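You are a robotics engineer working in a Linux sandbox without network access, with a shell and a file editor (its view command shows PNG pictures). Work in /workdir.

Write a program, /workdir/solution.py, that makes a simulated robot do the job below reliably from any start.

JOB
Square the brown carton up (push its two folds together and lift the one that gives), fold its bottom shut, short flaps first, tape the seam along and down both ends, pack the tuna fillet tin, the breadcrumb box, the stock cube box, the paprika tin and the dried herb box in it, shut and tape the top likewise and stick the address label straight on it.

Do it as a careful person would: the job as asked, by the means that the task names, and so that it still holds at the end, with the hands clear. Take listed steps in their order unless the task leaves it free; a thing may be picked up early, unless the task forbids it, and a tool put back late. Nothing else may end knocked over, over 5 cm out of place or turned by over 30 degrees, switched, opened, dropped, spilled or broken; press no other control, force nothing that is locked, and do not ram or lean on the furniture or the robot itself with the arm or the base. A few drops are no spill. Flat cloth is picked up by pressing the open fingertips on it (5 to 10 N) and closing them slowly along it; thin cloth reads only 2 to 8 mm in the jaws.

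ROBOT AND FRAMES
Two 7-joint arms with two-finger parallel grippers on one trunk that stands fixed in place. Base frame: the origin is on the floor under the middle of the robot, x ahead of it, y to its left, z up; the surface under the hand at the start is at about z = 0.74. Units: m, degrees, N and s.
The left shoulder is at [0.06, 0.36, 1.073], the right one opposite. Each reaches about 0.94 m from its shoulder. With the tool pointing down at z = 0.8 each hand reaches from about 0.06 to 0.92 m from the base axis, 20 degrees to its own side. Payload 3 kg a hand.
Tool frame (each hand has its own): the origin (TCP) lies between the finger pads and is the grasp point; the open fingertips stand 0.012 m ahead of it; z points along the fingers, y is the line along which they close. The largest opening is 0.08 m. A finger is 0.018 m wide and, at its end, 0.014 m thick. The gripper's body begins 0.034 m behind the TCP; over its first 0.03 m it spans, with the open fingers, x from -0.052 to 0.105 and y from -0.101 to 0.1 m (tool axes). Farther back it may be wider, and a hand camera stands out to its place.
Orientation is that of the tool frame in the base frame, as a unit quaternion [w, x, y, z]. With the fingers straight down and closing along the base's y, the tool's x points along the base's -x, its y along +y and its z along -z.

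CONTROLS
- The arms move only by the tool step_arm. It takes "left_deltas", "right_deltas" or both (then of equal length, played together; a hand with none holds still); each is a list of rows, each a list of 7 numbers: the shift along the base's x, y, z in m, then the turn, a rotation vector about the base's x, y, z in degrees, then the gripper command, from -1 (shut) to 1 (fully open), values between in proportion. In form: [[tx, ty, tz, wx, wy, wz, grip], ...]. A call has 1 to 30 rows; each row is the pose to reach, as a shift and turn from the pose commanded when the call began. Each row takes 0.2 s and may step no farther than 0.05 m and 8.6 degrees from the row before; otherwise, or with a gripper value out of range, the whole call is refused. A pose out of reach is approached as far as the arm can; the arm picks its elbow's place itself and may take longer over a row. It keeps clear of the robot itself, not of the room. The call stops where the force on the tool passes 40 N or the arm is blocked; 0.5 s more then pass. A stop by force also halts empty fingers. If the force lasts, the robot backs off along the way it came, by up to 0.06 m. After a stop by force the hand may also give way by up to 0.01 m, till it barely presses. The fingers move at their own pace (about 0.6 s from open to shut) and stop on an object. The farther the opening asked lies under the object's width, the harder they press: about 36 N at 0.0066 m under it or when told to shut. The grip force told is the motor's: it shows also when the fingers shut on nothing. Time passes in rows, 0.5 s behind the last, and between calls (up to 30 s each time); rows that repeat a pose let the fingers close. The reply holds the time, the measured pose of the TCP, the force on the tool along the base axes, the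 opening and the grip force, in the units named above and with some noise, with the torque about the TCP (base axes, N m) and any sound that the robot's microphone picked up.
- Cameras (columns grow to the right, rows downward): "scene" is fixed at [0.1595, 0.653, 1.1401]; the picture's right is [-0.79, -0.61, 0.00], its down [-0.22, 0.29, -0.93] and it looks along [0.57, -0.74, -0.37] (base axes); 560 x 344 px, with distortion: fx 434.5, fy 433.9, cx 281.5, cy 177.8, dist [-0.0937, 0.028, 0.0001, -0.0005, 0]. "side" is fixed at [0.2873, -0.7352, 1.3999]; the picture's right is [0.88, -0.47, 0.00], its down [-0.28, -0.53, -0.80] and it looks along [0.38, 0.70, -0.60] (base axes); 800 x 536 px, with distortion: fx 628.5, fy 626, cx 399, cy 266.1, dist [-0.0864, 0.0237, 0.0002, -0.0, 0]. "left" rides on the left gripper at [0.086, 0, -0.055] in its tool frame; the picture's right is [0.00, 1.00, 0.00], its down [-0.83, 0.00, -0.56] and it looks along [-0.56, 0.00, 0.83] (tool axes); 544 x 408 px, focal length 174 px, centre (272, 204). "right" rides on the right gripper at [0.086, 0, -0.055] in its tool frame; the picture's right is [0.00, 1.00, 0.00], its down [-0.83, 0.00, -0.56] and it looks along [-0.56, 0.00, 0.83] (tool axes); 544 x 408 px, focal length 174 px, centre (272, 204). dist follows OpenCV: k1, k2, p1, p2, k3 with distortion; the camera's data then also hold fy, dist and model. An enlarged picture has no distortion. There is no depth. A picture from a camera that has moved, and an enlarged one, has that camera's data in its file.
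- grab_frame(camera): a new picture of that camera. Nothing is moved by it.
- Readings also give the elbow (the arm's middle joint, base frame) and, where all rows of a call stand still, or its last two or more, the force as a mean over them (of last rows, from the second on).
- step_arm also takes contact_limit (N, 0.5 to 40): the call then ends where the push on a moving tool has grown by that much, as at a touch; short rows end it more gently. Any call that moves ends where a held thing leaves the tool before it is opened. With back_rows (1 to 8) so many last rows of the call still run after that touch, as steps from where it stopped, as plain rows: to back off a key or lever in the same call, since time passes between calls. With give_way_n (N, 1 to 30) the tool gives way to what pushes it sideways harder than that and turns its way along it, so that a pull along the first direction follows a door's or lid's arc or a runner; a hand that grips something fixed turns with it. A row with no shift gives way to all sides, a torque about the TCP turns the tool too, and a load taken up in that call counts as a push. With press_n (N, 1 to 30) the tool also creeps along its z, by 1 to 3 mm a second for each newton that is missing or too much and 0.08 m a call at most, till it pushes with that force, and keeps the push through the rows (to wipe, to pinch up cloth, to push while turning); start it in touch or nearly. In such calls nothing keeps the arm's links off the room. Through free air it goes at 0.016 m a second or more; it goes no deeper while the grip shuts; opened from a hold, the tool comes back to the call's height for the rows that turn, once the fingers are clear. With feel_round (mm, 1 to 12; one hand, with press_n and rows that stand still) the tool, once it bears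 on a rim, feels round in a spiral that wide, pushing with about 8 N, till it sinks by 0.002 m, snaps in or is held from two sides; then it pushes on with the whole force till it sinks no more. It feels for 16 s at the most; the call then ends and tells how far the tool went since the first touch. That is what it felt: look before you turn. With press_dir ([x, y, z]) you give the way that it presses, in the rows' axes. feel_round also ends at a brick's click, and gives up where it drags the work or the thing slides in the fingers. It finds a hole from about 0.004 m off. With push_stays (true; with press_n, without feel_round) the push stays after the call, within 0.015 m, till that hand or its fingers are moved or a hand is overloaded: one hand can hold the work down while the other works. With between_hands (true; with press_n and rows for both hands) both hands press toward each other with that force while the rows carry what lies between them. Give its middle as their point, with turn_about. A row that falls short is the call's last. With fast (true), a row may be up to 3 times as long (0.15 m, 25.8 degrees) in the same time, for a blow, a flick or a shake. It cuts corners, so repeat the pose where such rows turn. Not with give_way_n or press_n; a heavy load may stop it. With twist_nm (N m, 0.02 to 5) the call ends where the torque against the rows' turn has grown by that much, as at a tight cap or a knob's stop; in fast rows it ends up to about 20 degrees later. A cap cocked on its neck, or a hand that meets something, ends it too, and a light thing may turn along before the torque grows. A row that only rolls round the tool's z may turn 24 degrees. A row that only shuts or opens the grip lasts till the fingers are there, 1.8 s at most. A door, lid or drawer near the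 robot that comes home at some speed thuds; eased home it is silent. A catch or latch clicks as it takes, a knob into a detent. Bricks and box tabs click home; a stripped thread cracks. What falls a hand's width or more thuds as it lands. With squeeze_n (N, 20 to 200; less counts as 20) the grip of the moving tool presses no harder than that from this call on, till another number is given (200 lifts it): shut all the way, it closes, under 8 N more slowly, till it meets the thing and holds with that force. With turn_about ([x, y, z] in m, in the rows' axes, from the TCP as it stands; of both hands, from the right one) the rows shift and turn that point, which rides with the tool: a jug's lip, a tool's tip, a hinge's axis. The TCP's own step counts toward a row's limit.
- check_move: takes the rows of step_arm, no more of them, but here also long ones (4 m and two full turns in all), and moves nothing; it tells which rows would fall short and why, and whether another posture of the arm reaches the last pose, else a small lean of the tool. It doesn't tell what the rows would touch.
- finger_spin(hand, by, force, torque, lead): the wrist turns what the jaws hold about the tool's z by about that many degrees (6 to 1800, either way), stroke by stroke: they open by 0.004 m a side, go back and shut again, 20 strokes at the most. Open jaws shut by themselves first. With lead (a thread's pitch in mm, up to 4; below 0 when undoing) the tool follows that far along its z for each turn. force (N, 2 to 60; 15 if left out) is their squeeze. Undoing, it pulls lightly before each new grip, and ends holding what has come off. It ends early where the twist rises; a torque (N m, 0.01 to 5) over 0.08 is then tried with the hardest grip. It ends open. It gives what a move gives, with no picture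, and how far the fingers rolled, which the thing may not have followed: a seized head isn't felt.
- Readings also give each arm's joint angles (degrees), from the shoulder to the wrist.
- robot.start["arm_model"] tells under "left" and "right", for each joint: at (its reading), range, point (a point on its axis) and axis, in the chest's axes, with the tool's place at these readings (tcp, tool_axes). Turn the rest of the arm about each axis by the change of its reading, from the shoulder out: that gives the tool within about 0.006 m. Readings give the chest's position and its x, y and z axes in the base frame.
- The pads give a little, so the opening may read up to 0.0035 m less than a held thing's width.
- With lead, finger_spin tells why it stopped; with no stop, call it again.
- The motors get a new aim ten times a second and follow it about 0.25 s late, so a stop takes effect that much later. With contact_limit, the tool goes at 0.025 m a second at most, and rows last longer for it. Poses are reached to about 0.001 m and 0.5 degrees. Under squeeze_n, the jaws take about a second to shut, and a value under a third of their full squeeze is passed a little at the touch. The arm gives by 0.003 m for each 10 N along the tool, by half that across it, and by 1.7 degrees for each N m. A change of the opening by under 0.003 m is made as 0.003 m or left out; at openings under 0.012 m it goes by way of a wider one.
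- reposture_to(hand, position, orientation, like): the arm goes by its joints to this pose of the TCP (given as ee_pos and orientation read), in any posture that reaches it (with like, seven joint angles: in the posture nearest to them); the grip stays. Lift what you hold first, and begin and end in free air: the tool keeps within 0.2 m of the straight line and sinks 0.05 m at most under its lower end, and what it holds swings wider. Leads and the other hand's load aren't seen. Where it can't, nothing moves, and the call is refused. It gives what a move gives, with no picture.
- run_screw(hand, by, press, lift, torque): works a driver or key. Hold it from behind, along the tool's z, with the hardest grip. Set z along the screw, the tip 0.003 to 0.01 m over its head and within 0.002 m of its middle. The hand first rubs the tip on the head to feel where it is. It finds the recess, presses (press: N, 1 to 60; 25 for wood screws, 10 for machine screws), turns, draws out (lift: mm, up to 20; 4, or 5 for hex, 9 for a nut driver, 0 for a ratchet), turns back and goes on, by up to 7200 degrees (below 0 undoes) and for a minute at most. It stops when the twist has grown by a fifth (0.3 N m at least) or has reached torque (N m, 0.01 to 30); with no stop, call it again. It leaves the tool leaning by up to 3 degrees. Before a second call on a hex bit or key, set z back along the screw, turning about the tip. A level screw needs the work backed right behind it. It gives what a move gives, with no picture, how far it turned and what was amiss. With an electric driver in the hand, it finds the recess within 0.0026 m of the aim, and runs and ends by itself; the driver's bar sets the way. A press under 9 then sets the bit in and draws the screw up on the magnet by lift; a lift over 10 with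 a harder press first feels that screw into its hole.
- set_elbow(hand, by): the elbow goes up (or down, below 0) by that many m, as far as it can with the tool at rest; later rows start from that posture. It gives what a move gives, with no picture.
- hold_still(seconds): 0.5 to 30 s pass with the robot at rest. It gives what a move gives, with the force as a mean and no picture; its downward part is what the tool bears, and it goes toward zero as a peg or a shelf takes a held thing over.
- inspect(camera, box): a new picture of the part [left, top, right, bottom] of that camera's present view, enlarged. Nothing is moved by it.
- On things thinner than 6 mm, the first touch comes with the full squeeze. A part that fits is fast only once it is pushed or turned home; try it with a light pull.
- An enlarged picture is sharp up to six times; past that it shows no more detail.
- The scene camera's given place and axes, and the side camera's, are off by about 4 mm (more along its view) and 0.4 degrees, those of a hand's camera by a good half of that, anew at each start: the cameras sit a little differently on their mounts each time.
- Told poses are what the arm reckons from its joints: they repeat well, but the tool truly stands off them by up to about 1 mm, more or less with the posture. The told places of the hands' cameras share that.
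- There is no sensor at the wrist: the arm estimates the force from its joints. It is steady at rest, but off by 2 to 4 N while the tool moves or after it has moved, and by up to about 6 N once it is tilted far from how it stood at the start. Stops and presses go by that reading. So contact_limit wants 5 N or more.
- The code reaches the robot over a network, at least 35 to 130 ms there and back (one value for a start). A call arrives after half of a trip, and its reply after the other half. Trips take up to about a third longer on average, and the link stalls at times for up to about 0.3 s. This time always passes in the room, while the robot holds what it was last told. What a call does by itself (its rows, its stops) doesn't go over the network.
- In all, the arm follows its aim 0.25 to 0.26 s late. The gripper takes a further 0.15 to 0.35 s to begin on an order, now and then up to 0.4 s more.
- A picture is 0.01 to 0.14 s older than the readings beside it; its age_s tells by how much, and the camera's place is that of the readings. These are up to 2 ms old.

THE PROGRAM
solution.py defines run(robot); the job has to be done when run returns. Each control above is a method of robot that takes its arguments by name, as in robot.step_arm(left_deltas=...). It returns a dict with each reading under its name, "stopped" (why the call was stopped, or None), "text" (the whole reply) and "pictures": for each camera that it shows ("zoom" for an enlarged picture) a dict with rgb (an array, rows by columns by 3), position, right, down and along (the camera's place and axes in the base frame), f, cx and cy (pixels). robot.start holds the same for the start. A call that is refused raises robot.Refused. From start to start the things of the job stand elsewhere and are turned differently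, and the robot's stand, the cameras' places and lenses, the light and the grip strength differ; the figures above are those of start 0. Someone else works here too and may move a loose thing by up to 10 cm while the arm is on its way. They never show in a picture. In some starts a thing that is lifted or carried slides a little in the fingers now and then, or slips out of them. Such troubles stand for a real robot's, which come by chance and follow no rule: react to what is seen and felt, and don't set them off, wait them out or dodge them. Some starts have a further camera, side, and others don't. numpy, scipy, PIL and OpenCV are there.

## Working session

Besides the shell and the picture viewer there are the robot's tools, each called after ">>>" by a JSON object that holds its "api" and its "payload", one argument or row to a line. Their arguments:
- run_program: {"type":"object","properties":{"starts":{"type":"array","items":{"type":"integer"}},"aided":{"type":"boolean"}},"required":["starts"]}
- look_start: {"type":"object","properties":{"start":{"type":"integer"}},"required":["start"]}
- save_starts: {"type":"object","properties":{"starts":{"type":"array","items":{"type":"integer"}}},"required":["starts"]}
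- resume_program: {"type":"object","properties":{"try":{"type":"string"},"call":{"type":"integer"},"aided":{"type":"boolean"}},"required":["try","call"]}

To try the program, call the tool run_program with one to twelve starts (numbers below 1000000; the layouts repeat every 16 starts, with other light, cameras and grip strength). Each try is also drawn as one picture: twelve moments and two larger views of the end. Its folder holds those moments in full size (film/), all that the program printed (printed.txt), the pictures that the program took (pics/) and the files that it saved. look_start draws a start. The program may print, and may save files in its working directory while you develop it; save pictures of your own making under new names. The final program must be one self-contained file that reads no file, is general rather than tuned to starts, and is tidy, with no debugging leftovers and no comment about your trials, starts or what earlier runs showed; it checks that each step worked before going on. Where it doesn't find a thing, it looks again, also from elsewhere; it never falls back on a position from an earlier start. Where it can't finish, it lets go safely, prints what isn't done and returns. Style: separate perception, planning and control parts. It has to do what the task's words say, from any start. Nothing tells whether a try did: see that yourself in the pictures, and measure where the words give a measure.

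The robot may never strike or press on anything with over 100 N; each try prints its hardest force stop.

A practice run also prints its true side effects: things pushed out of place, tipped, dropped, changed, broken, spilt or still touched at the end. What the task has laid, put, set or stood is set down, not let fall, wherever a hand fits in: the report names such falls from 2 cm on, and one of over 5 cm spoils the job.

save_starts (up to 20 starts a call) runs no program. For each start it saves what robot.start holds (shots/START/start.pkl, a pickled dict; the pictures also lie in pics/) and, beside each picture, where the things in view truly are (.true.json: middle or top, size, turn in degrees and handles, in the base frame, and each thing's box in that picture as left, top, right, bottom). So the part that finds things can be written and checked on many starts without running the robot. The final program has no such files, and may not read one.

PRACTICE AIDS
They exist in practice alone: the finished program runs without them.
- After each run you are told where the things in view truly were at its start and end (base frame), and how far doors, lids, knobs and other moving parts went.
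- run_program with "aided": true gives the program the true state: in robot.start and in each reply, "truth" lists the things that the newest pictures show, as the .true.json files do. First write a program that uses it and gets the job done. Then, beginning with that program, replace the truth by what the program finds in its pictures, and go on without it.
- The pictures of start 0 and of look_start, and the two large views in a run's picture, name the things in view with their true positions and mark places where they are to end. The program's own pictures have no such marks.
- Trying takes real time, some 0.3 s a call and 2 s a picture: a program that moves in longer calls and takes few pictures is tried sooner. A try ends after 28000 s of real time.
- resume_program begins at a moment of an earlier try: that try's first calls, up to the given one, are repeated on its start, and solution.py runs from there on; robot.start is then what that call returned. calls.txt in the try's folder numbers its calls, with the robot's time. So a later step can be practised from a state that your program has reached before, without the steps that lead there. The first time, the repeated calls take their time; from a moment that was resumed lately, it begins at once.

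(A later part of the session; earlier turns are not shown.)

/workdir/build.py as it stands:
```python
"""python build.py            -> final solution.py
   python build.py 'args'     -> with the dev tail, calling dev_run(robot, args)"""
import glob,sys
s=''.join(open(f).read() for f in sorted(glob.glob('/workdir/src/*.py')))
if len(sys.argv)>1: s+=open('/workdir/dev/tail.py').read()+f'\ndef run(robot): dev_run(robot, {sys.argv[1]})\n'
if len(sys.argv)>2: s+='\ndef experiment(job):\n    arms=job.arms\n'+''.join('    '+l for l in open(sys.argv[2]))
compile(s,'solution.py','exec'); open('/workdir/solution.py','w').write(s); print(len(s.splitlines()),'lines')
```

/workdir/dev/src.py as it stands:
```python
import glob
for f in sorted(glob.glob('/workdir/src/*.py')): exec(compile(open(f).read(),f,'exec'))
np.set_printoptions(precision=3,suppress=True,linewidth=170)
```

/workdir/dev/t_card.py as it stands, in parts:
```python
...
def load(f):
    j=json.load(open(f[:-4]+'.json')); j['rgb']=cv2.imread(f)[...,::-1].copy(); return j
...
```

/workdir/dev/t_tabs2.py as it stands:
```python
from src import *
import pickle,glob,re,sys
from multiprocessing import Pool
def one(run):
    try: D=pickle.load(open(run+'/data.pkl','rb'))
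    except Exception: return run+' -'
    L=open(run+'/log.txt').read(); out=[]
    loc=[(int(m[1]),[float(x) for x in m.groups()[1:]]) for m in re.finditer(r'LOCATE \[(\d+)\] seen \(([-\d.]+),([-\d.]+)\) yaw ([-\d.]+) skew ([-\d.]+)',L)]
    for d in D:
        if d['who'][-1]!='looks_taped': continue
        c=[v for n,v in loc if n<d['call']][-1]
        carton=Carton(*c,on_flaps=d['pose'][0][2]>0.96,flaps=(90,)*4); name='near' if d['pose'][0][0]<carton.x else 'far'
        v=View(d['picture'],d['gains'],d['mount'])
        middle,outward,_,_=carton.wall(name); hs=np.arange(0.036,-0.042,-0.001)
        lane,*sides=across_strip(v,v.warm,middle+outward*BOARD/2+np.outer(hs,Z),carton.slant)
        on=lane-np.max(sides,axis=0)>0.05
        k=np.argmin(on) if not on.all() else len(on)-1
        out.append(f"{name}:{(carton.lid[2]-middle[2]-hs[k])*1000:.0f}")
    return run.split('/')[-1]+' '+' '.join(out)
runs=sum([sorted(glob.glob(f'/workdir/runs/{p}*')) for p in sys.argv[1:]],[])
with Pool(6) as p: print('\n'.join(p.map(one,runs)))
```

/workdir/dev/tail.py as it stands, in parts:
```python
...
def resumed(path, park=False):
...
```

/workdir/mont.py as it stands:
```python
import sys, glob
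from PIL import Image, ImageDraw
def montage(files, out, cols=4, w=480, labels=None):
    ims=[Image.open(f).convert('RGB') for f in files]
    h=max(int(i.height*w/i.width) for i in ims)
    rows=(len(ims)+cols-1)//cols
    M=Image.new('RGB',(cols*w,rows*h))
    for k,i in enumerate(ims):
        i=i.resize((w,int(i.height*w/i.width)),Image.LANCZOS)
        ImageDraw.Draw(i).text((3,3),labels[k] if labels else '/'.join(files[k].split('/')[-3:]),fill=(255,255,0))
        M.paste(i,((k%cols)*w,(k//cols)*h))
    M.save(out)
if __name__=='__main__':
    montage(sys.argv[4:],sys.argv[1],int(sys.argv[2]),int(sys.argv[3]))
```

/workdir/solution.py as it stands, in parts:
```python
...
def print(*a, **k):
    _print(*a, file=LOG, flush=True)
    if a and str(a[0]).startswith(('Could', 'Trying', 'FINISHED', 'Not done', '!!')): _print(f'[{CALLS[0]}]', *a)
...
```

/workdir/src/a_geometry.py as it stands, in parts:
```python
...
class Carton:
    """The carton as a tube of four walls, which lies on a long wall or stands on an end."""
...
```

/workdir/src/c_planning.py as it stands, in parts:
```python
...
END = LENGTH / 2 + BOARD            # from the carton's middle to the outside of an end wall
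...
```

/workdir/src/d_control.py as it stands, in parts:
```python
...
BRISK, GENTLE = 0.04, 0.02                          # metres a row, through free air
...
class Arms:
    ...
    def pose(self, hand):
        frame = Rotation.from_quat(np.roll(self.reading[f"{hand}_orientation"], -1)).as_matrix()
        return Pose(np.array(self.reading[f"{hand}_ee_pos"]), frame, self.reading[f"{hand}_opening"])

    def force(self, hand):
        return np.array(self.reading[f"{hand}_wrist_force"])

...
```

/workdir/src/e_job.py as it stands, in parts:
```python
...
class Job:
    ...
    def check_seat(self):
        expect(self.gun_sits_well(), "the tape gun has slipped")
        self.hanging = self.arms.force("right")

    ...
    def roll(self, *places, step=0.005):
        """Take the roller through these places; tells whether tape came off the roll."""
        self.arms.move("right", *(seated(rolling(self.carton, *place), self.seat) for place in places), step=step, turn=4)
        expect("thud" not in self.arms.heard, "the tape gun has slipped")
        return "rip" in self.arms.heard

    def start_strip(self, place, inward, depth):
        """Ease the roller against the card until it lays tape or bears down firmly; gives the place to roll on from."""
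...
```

```bash
cd /workdir && ls runs/111_start171/pics/*_right.png | tr '\n' ' '; python mont.py v/a.png 3 520 $(ls runs/111_start171/pics/*_right.png | sed -n '3,4p;7,8p') $(ls runs/111_start171/pics/*_zoom.png | tail -14 | sed -n '1p') runs/111_start171/film/11_*.png; grep -c . /dev/null; for d in runs/0[789][0-9]_start* runs/111_start*; do grep -n "find_seat.*\[\. \. \.0[5-9]\|find_seat.*0\.0[5-9]" $d/log.txt 2>/dev/null | head -1 | sed "s|^|$d |"; done
```

```text
runs/111_start171/pics/000_right.png runs/111_start171/pics/003_right.png runs/111_start171/pics/138_right.png runs/111_start171/pics/140_right.png runs/111_start171/pics/141_right.png runs/111_start171/pics/143_right.png runs/111_start171/pics/146_right.png runs/111_start171/pics/148_right.png 0
runs/078_start14 111:   find_seat [120] [ 0.081 -0.002  0.   ]
runs/080_start13 446:   find_seat [485] [-0.057 -0.003  0.   ]
runs/080_start8 328:   find_seat [349] [-0.078 -0.002  0.   ]
runs/080_start9 361:   find_seat [386] [ 0.067 -0.001  0.001]
runs/081_start7 137:   find_seat [142] [ 0.068 -0.002  0.   ]
runs/081_start8 120:   find_seat [123] [0.    0.    0.052]
runs/083_start98 116:   find_seat [122] [ 0.092 -0.003  0.   ]
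runs/084_start108 410:   find_seat [436] [0.    0.    0.082]
runs/084_start109 98:   find_seat [104] [0.    0.    0.073]
runs/084_start110 370:   find_seat [388] [ 0.055 -0.003  0.   ]
runs/084_start112 112:   find_seat [118] [-0.085 -0.004  0.   ]
runs/084_start116 355:   find_seat [371] [0.07 0.   0.  ]
runs/085_start109 98:   find_seat [104] [ 0.088 -0.004  0.   ]
runs/085_start113 115:   find_seat [121] [-0.097 -0.004  0.   ]
runs/086_start114 384:   find_seat [402] [ 0.053 -0.003  0.   ]
runs/086_start118 389:   find_seat [409] [ 0.095 -0.005  0.   ]
runs/086_start120 100:   find_seat [106] [ 0.069 -0.003  0.   ]
runs/088_start129 349:   find_seat [365] [ 0.07  -0.001  0.   ]
runs/088_start130 388:   find_seat [408] [-0.074 -0.007  0.   ]
runs/088_start133 354:   find_seat [370] [-0.077 -0.003  0.   ]
runs/088_start134 395:   find_seat [417] [-0.074 -0.004  0.   ]
runs/094_start136 131:   find_seat [137] [-0.076 -0.002  0.   ]
runs/094_start137 380:   find_seat [402] [ 0.085 -0.004  0.   ]
runs/094_start139 400:   find_seat [424] [ 0.058 -0.003  0.   ]
runs/094_start143 100:   find_seat [106] [0.    0.    0.089]
runs/095_start136 6:   find_seat [6] [0.    0.    0.086]
runs/097_start150 452:   find_seat [472] [-0.069 -0.003  0.   ]
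runs/097_start152 346:   find_seat [360] [0.    0.    0.073]
runs/097_start153 106:   find_seat [112] [-0.09  -0.004  0.   ]
runs/097_start155 432:   find_seat [459] [-0.06  -0.002  0.   ]
runs/097_start157 100:   find_seat [106] [0.    0.    0.094]
runs/097_start158 370:   find_seat [388] [ 0.052 -0.002  0.   ]
runs/097_start159 98:   find_seat [104] [ 0.077 -0.002  0.   ]
runs/111_start160 119:   find_seat [124] [0.    0.    0.063]
runs/111_start161 119:   find_seat [124] [0.    0.    0.064]
runs/111_start162 119:   find_seat [124] [0.    0.    0.067]
runs/111_start163 131:   find_seat [136] [0.    0.    0.066]
runs/111_start164 125:   find_seat [130] [0.    0.    0.062]
runs/111_start166 412:   find_seat [431] [0.    0.    0.069]
runs/111_start167 167:   find_seat [172] [ 0.077 -0.003  0.   ]
runs/111_start168 100:   find_seat [106] [ 0.05  -0.006  0.   ]
runs/111_start171 106:   find_seat [112] [0.   0.   0.07]
```

View /workdir/v/a.png

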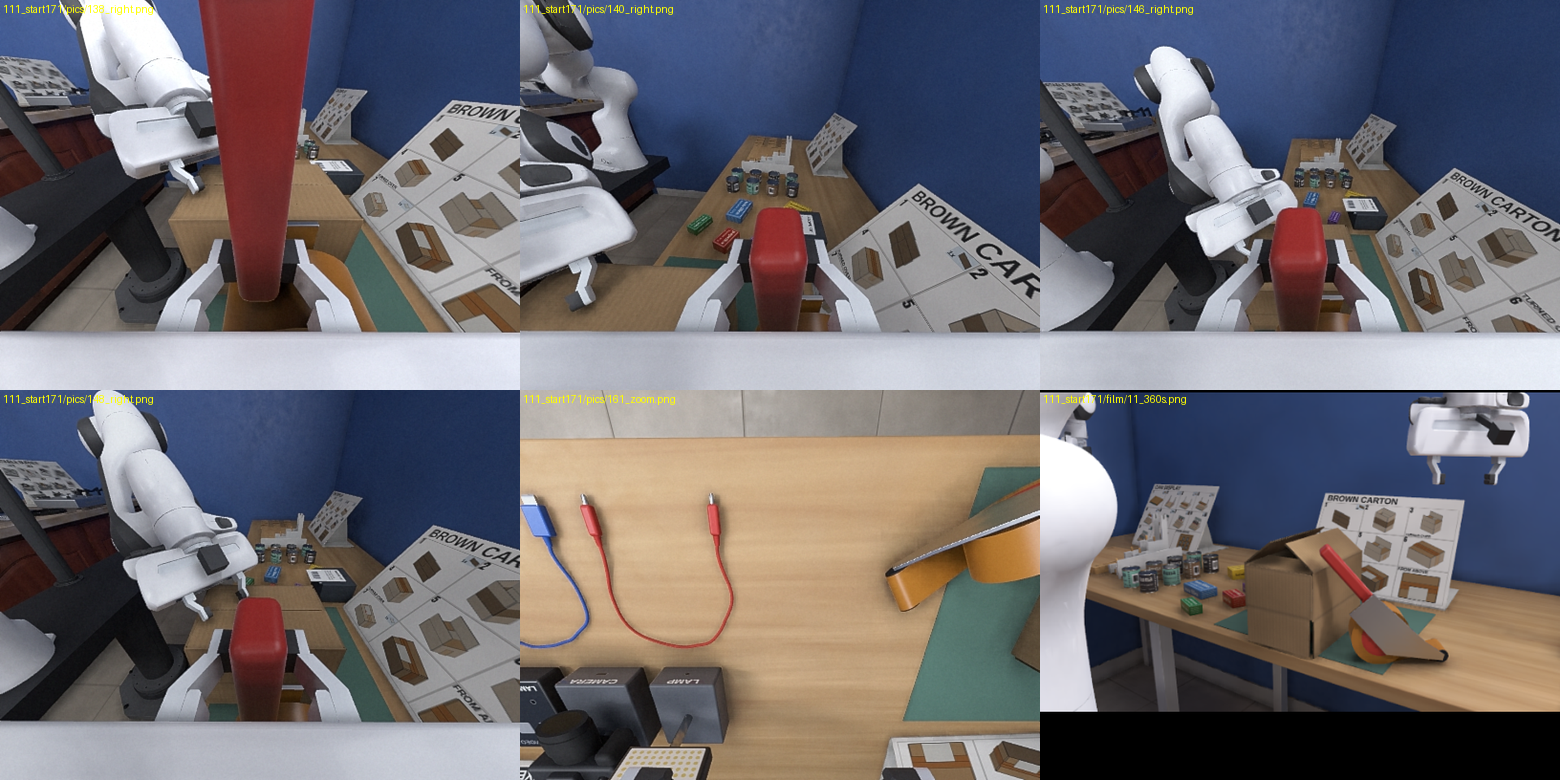

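```bash
cd /workdir && cat dev/pr.sh; timeout 500 python dev/t_tabs2.py 111 2>&1 | tail -30
```

```text
#!/bin/bash
# pr.sh run_dir_prefix from to [width] [q]: compact log lines
awk -v a=$2 -v b=$3 '{ if (match($0,/\[[0-9]+\]/)) n=substr($0,RSTART+1,RLENGTH-2)+0; if (n>=a && n<=b) print }' /workdir/runs/$1/log.txt | sed -E 's/ +/ /g; s/\[ /[/g; s/([^0-9])0\./\1./g' | ( [ -z "$5" ] && sed -E 's/ q[-0-9,]+//g' || cat ) | cut -c1-${4:-200}
111_start160 
111_start161 
111_start162 near:62 far:57 near:88 far:88
111_start163 
111_start164 
111_start165 near:61 far:59
111_start166 near:61 far:61 near:88 far:88
111_start167 near:62 far:62 near:88 far:88
111_start168 near:41 far:59 near:22 far:88 near:22 far:88 near:22 far:88 near:21 far:88 near:21 far:88
111_start169 near:61 far:60 near:88 far:88
111_start170 near:60 far:61 near:88 far:88
111_start171 
```

```bash
cd /workdir && for a in "094_start143 105 120" "095_start136 5 22" "097_start157 105 120" "111_start160 310 320" "111_start160 402 414" "111_start164 484 496"; do echo "== $a"; dev/pr.sh $a 120 | grep -v "^ \[[0-9]*\] \(travel\|park\|back_off\|search\|locate\) "; done; echo; dev/pr.sh 111_start168 575 600 100
```

```text
== 094_start143 105 120
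 [105] lay_tape R p[.8 -.323 1.05 ] F[-3 5 -5] o23 g32 
 find_seat [106] [. . .089]
Trying again: the tape gun has slipped.
 find_seat [107] [. . .089]
 [108] skim R p[.716 -.453 1.129] F[-5 5 -6] o23 g32 
 find_seat [109] [. . .088]
 [110] skim R p[.54 -.514 .918] F[-1 2 -2] o22 g32 
 [111] skim R p[.521 -.549 .796] F[0 2 0] o22 g32 
 find_seat [112] [. . .086]
 [113] skim R p[.613 -.644 .796] F[-1 2 -1] o22 g32 
 [114] put_gun_down R p[.614 -.644 .771] F[-4 2 8] o22 g32 
 [115] put_gun_down R p[.614 -.644 .772] F[-1 3 1] o50 g0 
 [116] put_gun_down R p[.613 -.644 1.051] F[-2 1 1] o50 g0 
 [117] seal L p[.572 -.311 .924] F[-1 1 13] o60 g0 
 LOCATE [119] seen (.6363,-.3187) yaw -.8 skew 92.4 flaps [90 90 90 90] s.87 | true None
== 095_start136 5 22
 [5] skim R p[.639 -.369 1.03 ] F[-1 1 2] o24 g40 heard: thud stopped in row 4 (right hand): the force on the tool chang
 find_seat [6] [. . .086]
 [7] skim R p[.526 -.436 .812] F[0 0 -1] o22 g40 
 [8] skim R p[.524 -.441 .795] F[-1 0 1] o22 g40 
 find_seat [9] [. . .085]
 [10] skim R p[.677 -.569 .794] F[-2 0 -2] o22 g40 
 [11] put_gun_down R p[.677 -.569 .768] F[-2 0 1] o22 g39 
 [12] put_gun_down R p[.677 -.569 .767] F[-1 0 0] o50 g0 
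 [13] put_gun_down R p[.677 -.569 1.049] F[-2 0 1] o50 g0 
 [14] L p[.651 -.032 1.037] F[-1 -1 2] o60 g0 
 find_gun [16] Gun(hub=array([.845, -.492, .79 ]), yaw=np.float64(17.07149983238957))
 find_gun [18] Gun(hub=array([.845, -.492, .79 ]), yaw=np.float64(17.07521601638597))
 [19] take_gun R p[.774 -.54 .92 ] F[-2 0 1] o50 g0 
 find_gun [20] Gun(hub=array([.845, -.49 , .79 ]), yaw=np.float64(17.239827996371233))
 [21] take_gun R p[.783 -.535 .815] F[-2 -1 0] o50 g0 
 [22] take_gun R p[.783 -.535 .771] F[-1 -1 1] o50 g0 
== 097_start157 105 120
 [105] lay_tape R p[.794 -.327 1.05 ] F[-1 5 -5] o22 g25 heard: thud 
 find_seat [106] [. . .094]
Trying again: the tape gun has slipped.
 find_seat [107] [. . .094]
 [108] skim R p[.708 -.459 1.135] F[-1 5 -8] o22 g25 
 find_seat [109] [. . .093]
 [110] skim R p[.623 -.487 1.135] F[0 5 -8] o22 g25 
 find_seat [111] [. . .093]
 [112] skim R p[.624 -.487 1.05 ] F[-1 5 -6] o22 g25 
 find_seat [113] [. . .094]
 [114] skim R p[.519 -.543 .833] F[1 2 -3] o22 g25 
 [115] skim R p[.515 -.555 .797] F[-1 0 -2] o22 g25 
 find_seat [116] [. . .089]
 [117] skim R p[.656 -.669 .797] F[1 0 -3] o22 g25 
 [118] put_gun_down R p[.657 -.669 .771] F[0 -1 4] o22 g25 
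 [119] put_gun_down R p[.656 -.669 .772] F[-1 -1 -2] o50 g0 
 [120] put_gun_down R p[.656 -.668 1.05 ] F[-1 1 0] o50 g0 
== 111_start160 310 320
 [310] take_gun R p[.701 -.552 .921] F[-1 1 2] o50 g0 
 find_gun [311] Gun(hub=array([.782, -.523, .79 ]), yaw=np.float64(2.8721578232112))
 [312] take_gun R p[.711 -.552 .815] F[-2 3 2] o50 g0 
 [313] take_gun R p[.71 -.551 .771] F[-1 1 1] o50 g0 
 [314] take_gun R p[.71 -.551 .771] F[2 3 0] o22 g40 
 [315] take_gun R p[.711 -.552 .796] F[1 1 -4] o22 g40 
 [316] lay_tape R p[.67 -.499 .798] F[1 1 1] o0 g30 stopped in row 4 (right hand): the held thing left the tool; the com
Trying again: stopped in row 4 (right hand): the held thing left the tool; the commanded pose is now the measured one.
 [317] put_gun_down R p[.67 -.501 .798] F[0 1 0] o34 g0 stopped in row 1 (right hand): the force on the tool passed its 
 [318] put_gun_down R p[.671 -.5 .798] F[-1 1 0] o50 g0 
 [319] put_gun_down R p[.67 -.5 1.05] F[-2 2 1] o50 g0 
 [320] seal L p[.552 -.186 .925] F[-1 0 12] o60 g0 
== 111_start160 402 414
 [402] lay_tape R p[.584 -.331 .955] F[4 2 -6] o22 g40 
 find_seat [403] [-.734 -.003 . ]
 [404] lay_tape R p[.775 -.197 1.048] F[4 0 -7] o22 g40 
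 find_seat [405] [. . .06]
Trying again: the tape gun has slipped.
 find_seat [406] [. . .06]
 [407] skim R p[.682 -.316 1.102] F[3 3 -5] o22 g40 
 find_seat [408] [. . .06]
 [409] skim R p[.583 -.33 1.1 ] F[4 4 -7] o22 g40 
 find_seat [410] [. . .06]
 [411] skim R p[.583 -.33 1.015] F[3 3 -5] o22 g40 
 find_seat [412] [. . .06]
 [413] skim R p[.556 -.383 .87 ] F[0 1 -2] o22 g40 
 [414] skim R p[.549 -.4 .796] F[1 1 -3] o22 g40 
== 111_start164 484 496
 [484] lay_tape R p[.59 -.385 .954] F[-1 -1 -4] o22 g36 
 find_seat [485] [.082 -.002 . ]
 [486] lay_tape R p[.78 -.251 1.047] F[-2 -1 -5] o22 g36 heard: thud 
 find_seat [487] [. . .073]
Trying again: the tape gun has slipped.
 find_seat [488] [. . .073]
 [489] skim R p[.684 -.369 1.114] F[0 1 -5] o22 g36 
 find_seat [490] [. . .073]
 [491] skim R p[.589 -.385 1.114] F[-1 0 -5] o22 g36 
 find_seat [492] [. . .072]
 [493] skim R p[.589 -.385 1.027] F[0 0 -3] o22 g36 
 find_seat [494] [. . .073]
 [495] skim R p[.543 -.433 .875] F[0 -1 -2] o22 g36 
 [496] skim R p[.536 -.454 .795] F[-1 0 -3] o22 g36 

 [575] roll R p[.394 -.203 .959] F[0 -1 -4] o22 g22 
 [576] roll R p[.396 -.203 .96 ] F[0 -1 -3] o22 g22 
 [577] roll R p[.397 -.203 .959] F[0 -1 -2] o22 g22 
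 [578] roll R p[.4 -.203 .959] F[1 -1 -3] o22 g22 
 [579] roll R p[.401 -.203 .958] F[1 0 -3] o22 g22 
 [580] roll R p[.403 -.203 .959] F[-2 -1 -2] o22 g22 
 [581] roll R p[.405 -.203 .959] F[-2 -2 -3] o22 g22 heard: rip 
 [582] roll R p[.406 -.203 .929] F[-3 -1 -4] o22 g22 
 [583] roll R p[.407 -.203 .929] F[-4 -1 -4] o22 g22 heard: snap, rip 
 [584] roll R p[.418 -.202 .937] F[-2 -1 -4] o23 g22 
 [585] roll R p[.428 -.202 .943] F[-3 -1 -5] o23 g22 heard: snap 
 [586] roll R p[.395 -.203 .943] F[2 0 -5] o23 g22 
 [587] withdraw_gun R p[.387 -.368 1.04 ] F[0 0 -4] o23 g22 
 find_seat [588] [-2.695 -.007 . ]
 [589] skim R p[.641 -.355 1.04 ] F[0 -2 -4] o22 g22 
 find_seat [590] [-.027 -.004 . ]
 [591] skim R p[.64 -.359 .955] F[-1 -1 -4] o22 g22 
 find_seat [592] [.234 -.004 . ]
 [593] skim R p[.61 -.429 .816] F[0 0 -2] o22 g22 
 [594] skim R p[.61 -.429 .792] F[-1 2 -4] o22 g22 
 find_seat [595] [.029 -.003 . ]
 [596] skim R p[.768 -.547 .792] F[1 0 -4] o22 g22 
 [597] put_gun_down R p[.77 -.547 .771] F[0 -1 2] o22 g22 
 [598] put_gun_down R p[.77 -.547 .771] F[0 0 -1] o50 g0 
 [599] put_gun_down R p[.769 -.546 1.05 ] F[0 0 0] o50 g0 
 [600] seal L p[.659 -.023 .962] F[0 -1 -2] o60 g0 
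```

```bash
cd /workdir && tail -42 runs/104_start156/solution.py; sed -n '/^def end_is_taped/,/^def /p' src/b_perception.py; python - <<'E'
import json,glob
for p in sorted(glob.glob('shots/*/**/*.true.json',recursive=True))[:200]:
    d=json.load(open(p))
    for t in (d if isinstance(d,list) else d.get('things',d)):
        if isinstance(t,dict) and ('lamp' in t['name'] or 'lead' in t['name'] or 'plug' in t['name'] or 'camera' in t['name']) and p.startswith('shots/0/'):
            print({k:v for k,v in t.items() if k!='box'})
E
```

```text
    if drops:
        key = next(t for t in robot.start['truth'] if t['name'] == 'brown carton')['centre']
        chosen = min(drops, key=lambda k: np.hypot(k[0] - key[0], k[1] - key[1])); chosen = drops[chosen]
        last = chosen[0]; injector(job, chosen[1:])
    t0 = _time.time()
    try:
        if 'experiment' in globals(): experiment(job)
        steps = job.steps()
        for i, (title, step) in list(enumerate(steps))[first:last + 1]:
            print(f'== {i} {title} [{CALLS[0]}] t={job.arms.reading["t"]} real {_time.time()-t0:.0f}')
            pickle.dump(dict(mat=job.mat, mounts=job.eyes.mounts, gains=job.eyes.gains, carton=job.carton and job.carton.__dict__, gun=job.gun and tuple(job.gun), goods=list(job.goods)), open(f'state{i}.pkl', 'wb'))
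            if not job.attempt(title, step): break
        else:
            if first < 99: job.let_go(); print('FINISHED', CALLS[0])
    finally:
        if save: pickle.dump(DATA, open('data.pkl', 'wb'))
        print('\n'.join(['.' * 150] * 0))
def resumed(path, park=False):
    def setup(job):
        S = pickle.load(open(path, 'rb')); job.mat = S['mat']; job.eyes.mounts = S['mounts']; job.eyes.gains = S['gains']
        job.carton = S['carton'] and Carton(**S['carton']); job.gun = Gun(*S['gun'])
        for h in HANDS:
            if job.arms.reading[h + '_grasp_force'] > 3: job.arms.aim[h] = job.arms.aim[h]._replace(opening=0.0)
        job.goods = dict.fromkeys(S['goods']); job.clutter = Clutter(job.mat)
        if park:
            for h in HANDS: job.arms.park(h)
    return setup

def run(robot): dev_run(robot, first=99)

def experiment(job):
    arms=job.arms
    resumed('/workdir/runs/097_start156/state4.pkl')(job)
    job.carton=carton=Carton(0.6371,-0.3401,0.6,88.9,on_flaps=True,flaps=(90,)*4)
    arms.aim['left']=arms.aim['left']._replace(opening=0.06)
    arms.grip('right',0.05); arms.shift('right',Z*0.25)
    for _ in range(2):
        if job.use_gun(): break
        arms.hold_down('left',12)
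    arms.shift("left", (Z + Y) * 0.05, Z * 0.12 + Y * 0.12)
    job.return_gun()
    print('!! taped',job.looks_taped())
def end_is_taped(view, carton, name):
    middle, outward, _, _ = carton.wall(name)
    lane, *sides = across_strip(view, view.warm, middle + outward * BOARD / 2 + np.outer((0.032, 0.015), Z), carton.slant)
    return np.all(lane - np.max(sides, axis=0) > 0.06)


def lies_in(view, carton, name):
```

```bash
cd /workdir && cat > /tmp/exp.py <<'E'
def experiment(job):
    arms=job.arms
    resumed('/workdir/runs/111_start161/state4.pkl')(job)
    job.carton=carton=Carton(0.6345,-0.3127,1.6,91.2,on_flaps=True,flaps=(90,)*4)
    arms.aim['left']=arms.aim['left']._replace(opening=0.06)
    job.check_seat()
    def r(*p):
        job.roll(p); print('!!',np.round(np.array(p[:2])*1000-[END*1000,0],1),p[2:],np.round(arms.force('right')-job.hanging,1),round(arms.pose('right').opening*1000),arms.heard)
    job.roll((END + 0.022, -0.034, 5), step=GENTLE)
    along,_,_,tw = job.start_strip((END + 0.014, -0.034, 5, 0), (-1, 0), 0.02)
    print('!! start',round((along-END)*1000),tw)
    for h in np.arange(-0.036,-0.0521,-0.002): r(along,h,5)
    for h in np.arange(-0.048,-0.0081,0.004): r(along,h,5)
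    job.roll((along, -0.007, 5), (along + 0.009, -0.002, 5))
    job.roll((along + 0.006, 0.013, 10), (END, 0.017, 15), (END - 0.012, 0.017, 25)); print('!!',arms.heard)
    job.start_strip((END - 0.012, 0.015, 25, 0), (0, -1), 0.022); print('!!',arms.heard)
E
python build.py 'first=99' /tmp/exp.py
```

```text
2223 lines
```

>>> {"api": "resume_program", "payload": {
  "try": "111_start161",
  "call": 106
}}

```text
start 161: the program ran to its end; ended at 245 s after 0 calls; force stops 0; side effects: rk carton back bottom is still touched; rk carton front bottom is still touched; rk gun is still touched; picture: runs/112_start161/film.png
truly, at the start (base frame, m): brown carton middle [0.673, -0.21, 0.744], turned -84.0 degrees; tuna fillet tin middle [0.571, 0.124, 0.753], turned -96.0 degrees; brown carton inside top [0.634, -0.214, 0.82], turned -84.0 degrees; breadcrumb box middle [0.705, 0.108, 0.756], turned -94.0 degrees; stock cube box middle [0.563, -0.001, 0.752], turned -91.0 degrees; paprika tin middle [0.633, 0.008, 0.755], turned -75.0 degrees; dried herb box middle [0.736, 0.013, 0.753], turned -85.0 degrees; address label middle [0.839, 0.1, 0.815], turned -114.0 degrees; slim sweet corn tuna can middle [0.688, 0.263, 0.768], turned -65.0 degrees; slim hot pepper tuna can middle [0.605, 0.263, 0.768], turned -65.0 degrees; slim sweet pepper tuna can middle [0.771, 0.263, 0.768], turned -125.0 degrees; label feeder middle [0.863, 0.09, 0.777], turned -114.0 degrees; slim sweet pepper tuna can middle [0.688, 0.345, 0.768], turned -45.0 degrees; slim sweet corn tuna can middle [0.605, 0.345, 0.768], turned -125.0 degrees; slim hot pepper tuna can middle [0.854, 0.263, 0.768], turned -125.0 degrees; brown carton back bottom flap middle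 [0.605, -0.368, 0.753], turned to 0.0 degrees (shut 90.0, open 0.0)
truly, at the end (base frame, m): brown carton middle [0.631, -0.236, 0.863], turned -178.0 degrees; tuna fillet tin middle [0.571, 0.124, 0.753], turned -96.0 degrees; brown carton inside top [0.634, -0.313, 0.903], turned -178.0 degrees; breadcrumb box middle [0.705, 0.108, 0.756], turned -94.0 degrees; stock cube box middle [0.563, -0.001, 0.752], turned -91.0 degrees; paprika tin middle [0.633, 0.008, 0.755], turned -75.0 degrees; dried herb box middle [0.736, 0.013, 0.753], turned -85.0 degrees; address label middle [0.839, 0.1, 0.815], turned -114.0 degrees; brown carton right bottom flap middle [0.562, -0.315, 0.905], turned to 89.7 degrees (shut 90.0, open 0.0); red tape gun middle [0.818, -0.307, 1.016], turned 0.0 degrees; brown carton right wall middle [0.523, -0.317, 0.863], turned to 91.1 degrees (shut 90.0, open 0.0); brown carton front bottom flap middle [0.633, -0.275, 0.909], turned to 90.0 degrees (shut 90.0, open 0.0); brown carton back bottom flap middle [0.638, -0.352, 0.909], turned to 90.0 degrees (shut 90.0, open 0.0); brown carton back wall middle [0.639, -0.39, 0.863], turned to 88.9 degrees (shut 90.0, open 0.0); brown carton left bottom flap middle [0.709, -0.312, 0.905], turned to 89.7 degrees (shut 90.0, open 0.0); brown carton right top flap middle [0.523, -0.316, 0.783], turned to -0.0 degrees (shut 90.0, open 0.0)
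truly, parts that move: brown carton back bottom flap turns from 90 (shut) to 0 (open) degrees: 0 at the start, -87.8 to 90.3 on the way, 90 at the end; brown carton back wall turns from 90 (shut) to 0 (open) degrees: 178 at the start, 45 to 178 on the way, 88.9 at the end; brown carton front bottom flap turns from 90 (shut) to 0 (open) degrees: 0 at the start, -88 to 90.3 on the way, 90 at the end; brown carton right bottom flap turns from 90 (shut) to 0 (open) degrees: -0 at the start, -0 to 120.4 on the way, 89.7 at the end; brown carton left bottom flap turns from 90 (shut) to 0 (open) degrees: 0 at the start, 0 to 119.9 on the way, 89.7 at the end; brown carton right wall turns from 90 (shut) to 0 (open) degrees: 2 at the start, 2 to 135 on the way, 91.1 at the end; brown carton left wall turns from 90 (shut) to 0 (open) degrees: 2 at the start, 2 to 91.1 on the way, 91.1 at the end; brown carton left top flap turns from 90 (shut) to 0 (open) degrees: 0 at the start, 0 to 0 on the way, 0 at the end
```

```bash
cd /workdir; grep "!!" runs/112_start161/log.txt | head -40; tail -5 runs/112_start161/log.txt; cat runs/112_start161/printed.txt | tail -5
```

```text
(no output)
```

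```bash
cd /workdir && ls -la runs/112_start161/ ; cat runs/112_start161/calls.txt | tail -5; tail -30 solution.py | head -20; sed -n 1,60p dev/tail.py
```

```text
total 1700
drwxr-xr-x   4 agent agent    4096 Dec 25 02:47 .
drwxr-xr-x 217 agent agent   12288 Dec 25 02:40 ..
-rw-r--r--   1 agent agent    2061 Jan  1  1970 calls.txt
-rw-r--r--   1 agent agent       5 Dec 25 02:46 data.pkl
drwxr-xr-x   2 agent agent    4096 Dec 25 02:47 film
-rw-r--r--   1 agent agent 1585602 Jan  1  1970 film.png
-rw-r--r--   1 agent agent       1 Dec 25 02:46 log.txt
drwxr-xr-x   2 agent agent    4096 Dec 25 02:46 pics
-rw-r--r--   1 agent agent       0 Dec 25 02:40 printed.txt
-rw-r--r--   1 agent agent  113333 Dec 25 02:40 solution.py
102 236.2 s step_arm
103 238.4 s step_arm
104 238.5 s grab_frame
105 245.2 s step_arm
106 245.3 s grab_frame
    def setup(job):
        S = pickle.load(open(path, 'rb')); job.mat = S['mat']; job.eyes.mounts = S['mounts']; job.eyes.gains = S['gains']
        job.carton = S['carton'] and Carton(**S['carton']); job.gun = Gun(*S['gun'])
        for h in HANDS:
            if job.arms.reading[h + '_grasp_force'] > 3: job.arms.aim[h] = job.arms.aim[h]._replace(opening=0.0)
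        job.goods = dict.fromkeys(S['goods']); job.clutter = Clutter(job.mat)
        if park:
            for h in HANDS: job.arms.park(h)
    return setup

def run(robot): dev_run(robot, first=99)

def experiment(job):
    arms=job.arms
    def experiment(job):
        arms=job.arms
        resumed('/workdir/runs/111_start161/state4.pkl')(job)
        job.carton=carton=Carton(0.6345,-0.3127,1.6,91.2,on_flaps=True,flaps=(90,)*4)
        arms.aim['left']=arms.aim['left']._replace(opening=0.06)
        job.check_seat()

# ------------------------------ dev tail ------------------------------
import pickle, time as _time
np.set_printoptions(precision=3, suppress=True, linewidth=200)
DATA = []; TRUTH = {}; CALLS = [0]
_print = print; LOG = open('log.txt', 'w')
def print(*a, **k):
    _print(*a, file=LOG, flush=True)
    if a and str(a[0]).startswith(('Could', 'Trying', 'FINISHED', 'Not done', '!!')): _print(f'[{CALLS[0]}]', *a)
class Spy:
    def __init__(s, r): s.r = r; s.start = r.start; s.Refused = r.Refused
    def __getattr__(s, n):
        def f(**k):
            CALLS[0] += 1
            t0 = _time.time()
            try: out = getattr(s.r, n)(**k)
            except s.r.Refused as e:
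                print(f'!! refused after {_time.time()-t0:.0f} s:', e); raise
            s.took = _time.time() - t0
            if s.took > 40: print(f'!! slow call {s.took:.0f} s')
            if n in ('inspect', 'grab_frame'):
                TRUTH.clear(); TRUTH.update({t['name']: t for t in out.get('truth', [])})
                s.pic = next(iter(out['pictures'].values()))
            elif n in ('step_arm', 'reposture_to', 'set_elbow'):
                import traceback
                who = [f.name for f in traceback.extract_stack() if hasattr(Job, f.name)]
                H = [h for h in HANDS if h + '_deltas' in k or k.get('hand') == h]
                o = ' '.join(f"{h[0].upper()} p{np.array(out[h+'_ee_pos'])} F{np.round(out[h+'_wrist_force']).astype(int)} o{out[h+'_opening']*1000:.0f} g{out[h+'_grasp_force']:.0f} q{','.join(str(round(q)) for q in out[h+'_joint angles'])}" for h in H)
                ex = [l[:150] for l in out['text'].splitlines() if l.startswith('heard') or 'out of reach' in l or 'itself' in l]
                print(f"  [{CALLS[0]}] {who[-1] if who else ''} {o}", *ex, (out['stopped'] or '')[:90])
            return out
        return f
def true_carton(T, guess):
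    F = {k.split()[2] + ' ' + k.split()[3]: t for k, t in T.items() if k.startswith('brown carton') and k.endswith('flap')}
    if 'brown carton' not in T: return None
    C = T['brown carton']; f = np.array(C['centre'])
    sk = T['brown carton right wall']['now'] if 'brown carton right wall' in T else (180 - T['brown carton back wall']['now'] if 'brown carton back wall' in T else None)
    if sk is None: return None
    u = heading(C['yaw'])
    if C['tilt'] < 30:
        m = f + u * WIDTH / 2 * cos(sk)
        return Carton(m[0], m[1], C['yaw'], sk, lying=True)
    on_flaps = f[2] > 0.83; end = 'bottom' if on_flaps else 'top'
    piv = {k.split()[0]: np.array(t['pivot']) for k, t in F.items()}
    for k, t in F.items():
        if k.endswith(end): piv[k.split()[0]] = np.array(t['pivot'])
    piv['front'] = f
    if 'brown carton back wall' in T: piv['back'] = np.array(T['brown carton back wall']['centre'])
    m = (piv['front'] + piv['back']) / 2 if 'back' in piv else (piv['left'] + piv['right']) / 2
    yaw = wrap(C['yaw'], 180)
    s = (piv['front'] - m) * [1, 1, 0]; s = unit(s) * np.sign(s[1])
    sk = sk if (heading(yaw) @ s > 0) == (sk < 90) else 180 - sk
    folds = list(guess.flaps)
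    for k, t in F.items():
        if k.endswith(end):
            d = np.array(t['pivot']) - m
            name = ('left' if d[1] > 0 else 'right') if k.split()[0] in ('front', 'back') else ('far' if d[0] > 0 else 'near')
            folds[WALLS.index(name)] = t['now']
    return Carton(m[0], m[1], yaw, sk, on_flaps=on_flaps, flaps=tuple(folds))
SUPPORT = [0]; _fit = fit_carton
```

```bash
cd /workdir && sed -i '1,2d; s/^    //' /tmp/exp.py && python build.py 'first=99' /tmp/exp.py && tail -22 solution.py | head -8
```

```text
2221 lines
        if park:
            for h in HANDS: job.arms.park(h)
    return setup

def run(robot): dev_run(robot, first=99)

def experiment(job):
    arms=job.arms
```

>>> {"api": "resume_program", "payload": {
  "try": "111_start161",
  "call": 106
}}

```text
start 161: the program ran to its end; ended at 277 s after 34 calls; force stops 0; side effects: rk carton back bottom is still touched; rk carton front bottom is still touched; rk gun is still touched; picture: runs/113_start161/film.png
truly, at the start (base frame, m): brown carton middle [0.673, -0.21, 0.744], turned -84.0 degrees; tuna fillet tin middle [0.571, 0.124, 0.753], turned -96.0 degrees; brown carton inside top [0.634, -0.214, 0.82], turned -84.0 degrees; breadcrumb box middle [0.705, 0.108, 0.756], turned -94.0 degrees; stock cube box middle [0.563, -0.001, 0.752], turned -91.0 degrees; paprika tin middle [0.633, 0.008, 0.755], turned -75.0 degrees; dried herb box middle [0.736, 0.013, 0.753], turned -85.0 degrees; address label middle [0.839, 0.1, 0.815], turned -114.0 degrees; slim sweet corn tuna can middle [0.688, 0.263, 0.768], turned -65.0 degrees; slim hot pepper tuna can middle [0.605, 0.263, 0.768], turned -65.0 degrees; slim sweet pepper tuna can middle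 [0.771, 0.263, 0.768], turned -125.0 degrees; label feeder middle [0.863, 0.09, 0.777], turned -114.0 degrees; slim sweet pepper tuna can middle [0.688, 0.345, 0.768], turned -45.0 degrees; slim sweet corn tuna can middle [0.605, 0.345, 0.768], turned -125.0 degrees; slim hot pepper tuna can middle [0.854, 0.263, 0.768], turned -125.0 degrees; brown carton back bottom flap middle [0.605, -0.368, 0.753], turned to 0.0 degrees (shut 90.0, open 0.0)
truly, at the end (base frame, m): brown carton middle [0.631, -0.237, 0.863], turned -179.0 degrees; tuna fillet tin middle [0.571, 0.124, 0.753], turned -96.0 degrees; brown carton inside top [0.633, -0.314, 0.903], turned -179.0 degrees; breadcrumb box middle [0.705, 0.108, 0.756], turned -94.0 degrees; stock cube box middle [0.563, -0.001, 0.752], turned -91.0 degrees; paprika tin middle [0.633, 0.008, 0.755], turned -75.0 degrees; dried herb box middle [0.736, 0.013, 0.753], turned -85.0 degrees; address label middle [0.839, 0.1, 0.815], turned -114.0 degrees; brown carton right bottom flap middle [0.561, -0.315, 0.905], turned to 90.0 degrees (shut 90.0, open 0.0); red tape gun middle [0.724, -0.309, 1.072], turned 1.0 degrees; brown carton right wall middle [0.523, -0.316, 0.863], turned to 91.1 degrees (shut 90.0, open 0.0); brown carton front bottom flap middle [0.632, -0.275, 0.909], turned to 90.3 degrees (shut 90.0, open 0.0); brown carton back bottom flap middle [0.637, -0.352, 0.909], turned to 90.3 degrees (shut 90.0, open 0.0); brown carton back wall middle [0.638, -0.391, 0.863], turned to 88.9 degrees (shut 90.0, open 0.0); brown carton right top flap middle [0.523, -0.316, 0.783], turned to -0.0 degrees (shut 90.0, open 0.0); brown carton back top flap middle [0.638, -0.391, 0.78], turned to -0.6 degrees (shut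 90.0, open 0.0)
truly, parts that move: brown carton back bottom flap turns from 90 (shut) to 0 (open) degrees: 0 at the start, 0 to 90.3 on the way, 90.3 at the end; brown carton right bottom flap turns from 90 (shut) to 0 (open) degrees: 89.7 at the start, 89.7 to 90 on the way, 90 at the end; brown carton right wall turns from 90 (shut) to 0 (open) degrees: 91.1 at the start, 91.1 to 91.1 on the way, 91.1 at the end; brown carton front bottom flap turns from 90 (shut) to 0 (open) degrees: 90 at the start, 90 to 90.3 on the way, 90.3 at the end; brown carton back wall turns from 90 (shut) to 0 (open) degrees: 88.9 at the start, 88.9 to 88.9 on the way, 88.9 at the end; brown carton right top flap turns from 90 (shut) to 0 (open) degrees: -0 at the start, -0 to -0 on the way, -0 at the end; brown carton back top flap turns from 90 (shut) to 0 (open) degrees: -0.6 at the start, -0.6 to -0.5 on the way, -0.6 at the end
[8] !! start 3 0.0
[9] !! [  3. -36.] (5,) [ 4.9  0.8 -0.9] 22 
[10] !! [  3. -38.] (5,) [ 5.5  1.1 -0.2] 22 
[11] !! [  3. -40.] (5,) [4.8 1.7 0.1] 22 heard: rip
[12] !! [  3. -42.] (5,) [ 4.6  2.9 -0.1] 22 
[13] !! [  3. -44.] (5,) [ 3.7  2.8 -0.1] 22 
[14] !! [  3. -46.] (5,) [ 4.   2.6 -0.4] 22 
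[15] !! [  3. -48.] (5,) [3.7 2.5 1.1] 22 
[16] !! [  3. -50.] (5,) [ 4.4  2.3 -0.1] 22 
[17] !! [  3. -52.] (5,) [4.5 1.1 0.4] 22 
[18] !! [  3. -48.] (5,) [ 5.   1.7 -0.1] 22 
[19] !! [  3. -44.] (5,) [4.7 1.2 0.4] 22 
[20] !! [  3. -40.] (5,) [4.8 1.1 0.5] 22 
[21] !! [  3. -36.] (5,) [5.9 1.2 0.2] 22 heard: rip
[22] !! [  3. -32.] (5,) [ 6.2  0.5 -0.5] 22 
[23] !! [  3. -28.] (5,) [ 5.3  0.7 -0.5] 22 
[24] !! [  3. -24.] (5,) [ 5.3 -0.1 -1.9] 22 
[25] !! [  3. -20.] (5,) [ 3.9  0.6 -2.1] 22 
[26] !! [  3. -16.] (5,) [ 4.8  1.4 -1.8] 22 heard: rip
[27] !! [  3. -12.] (5,) [ 4.8 -0.4 -3.2] 22 
[29] !! 
[34] !! heard: rip
```

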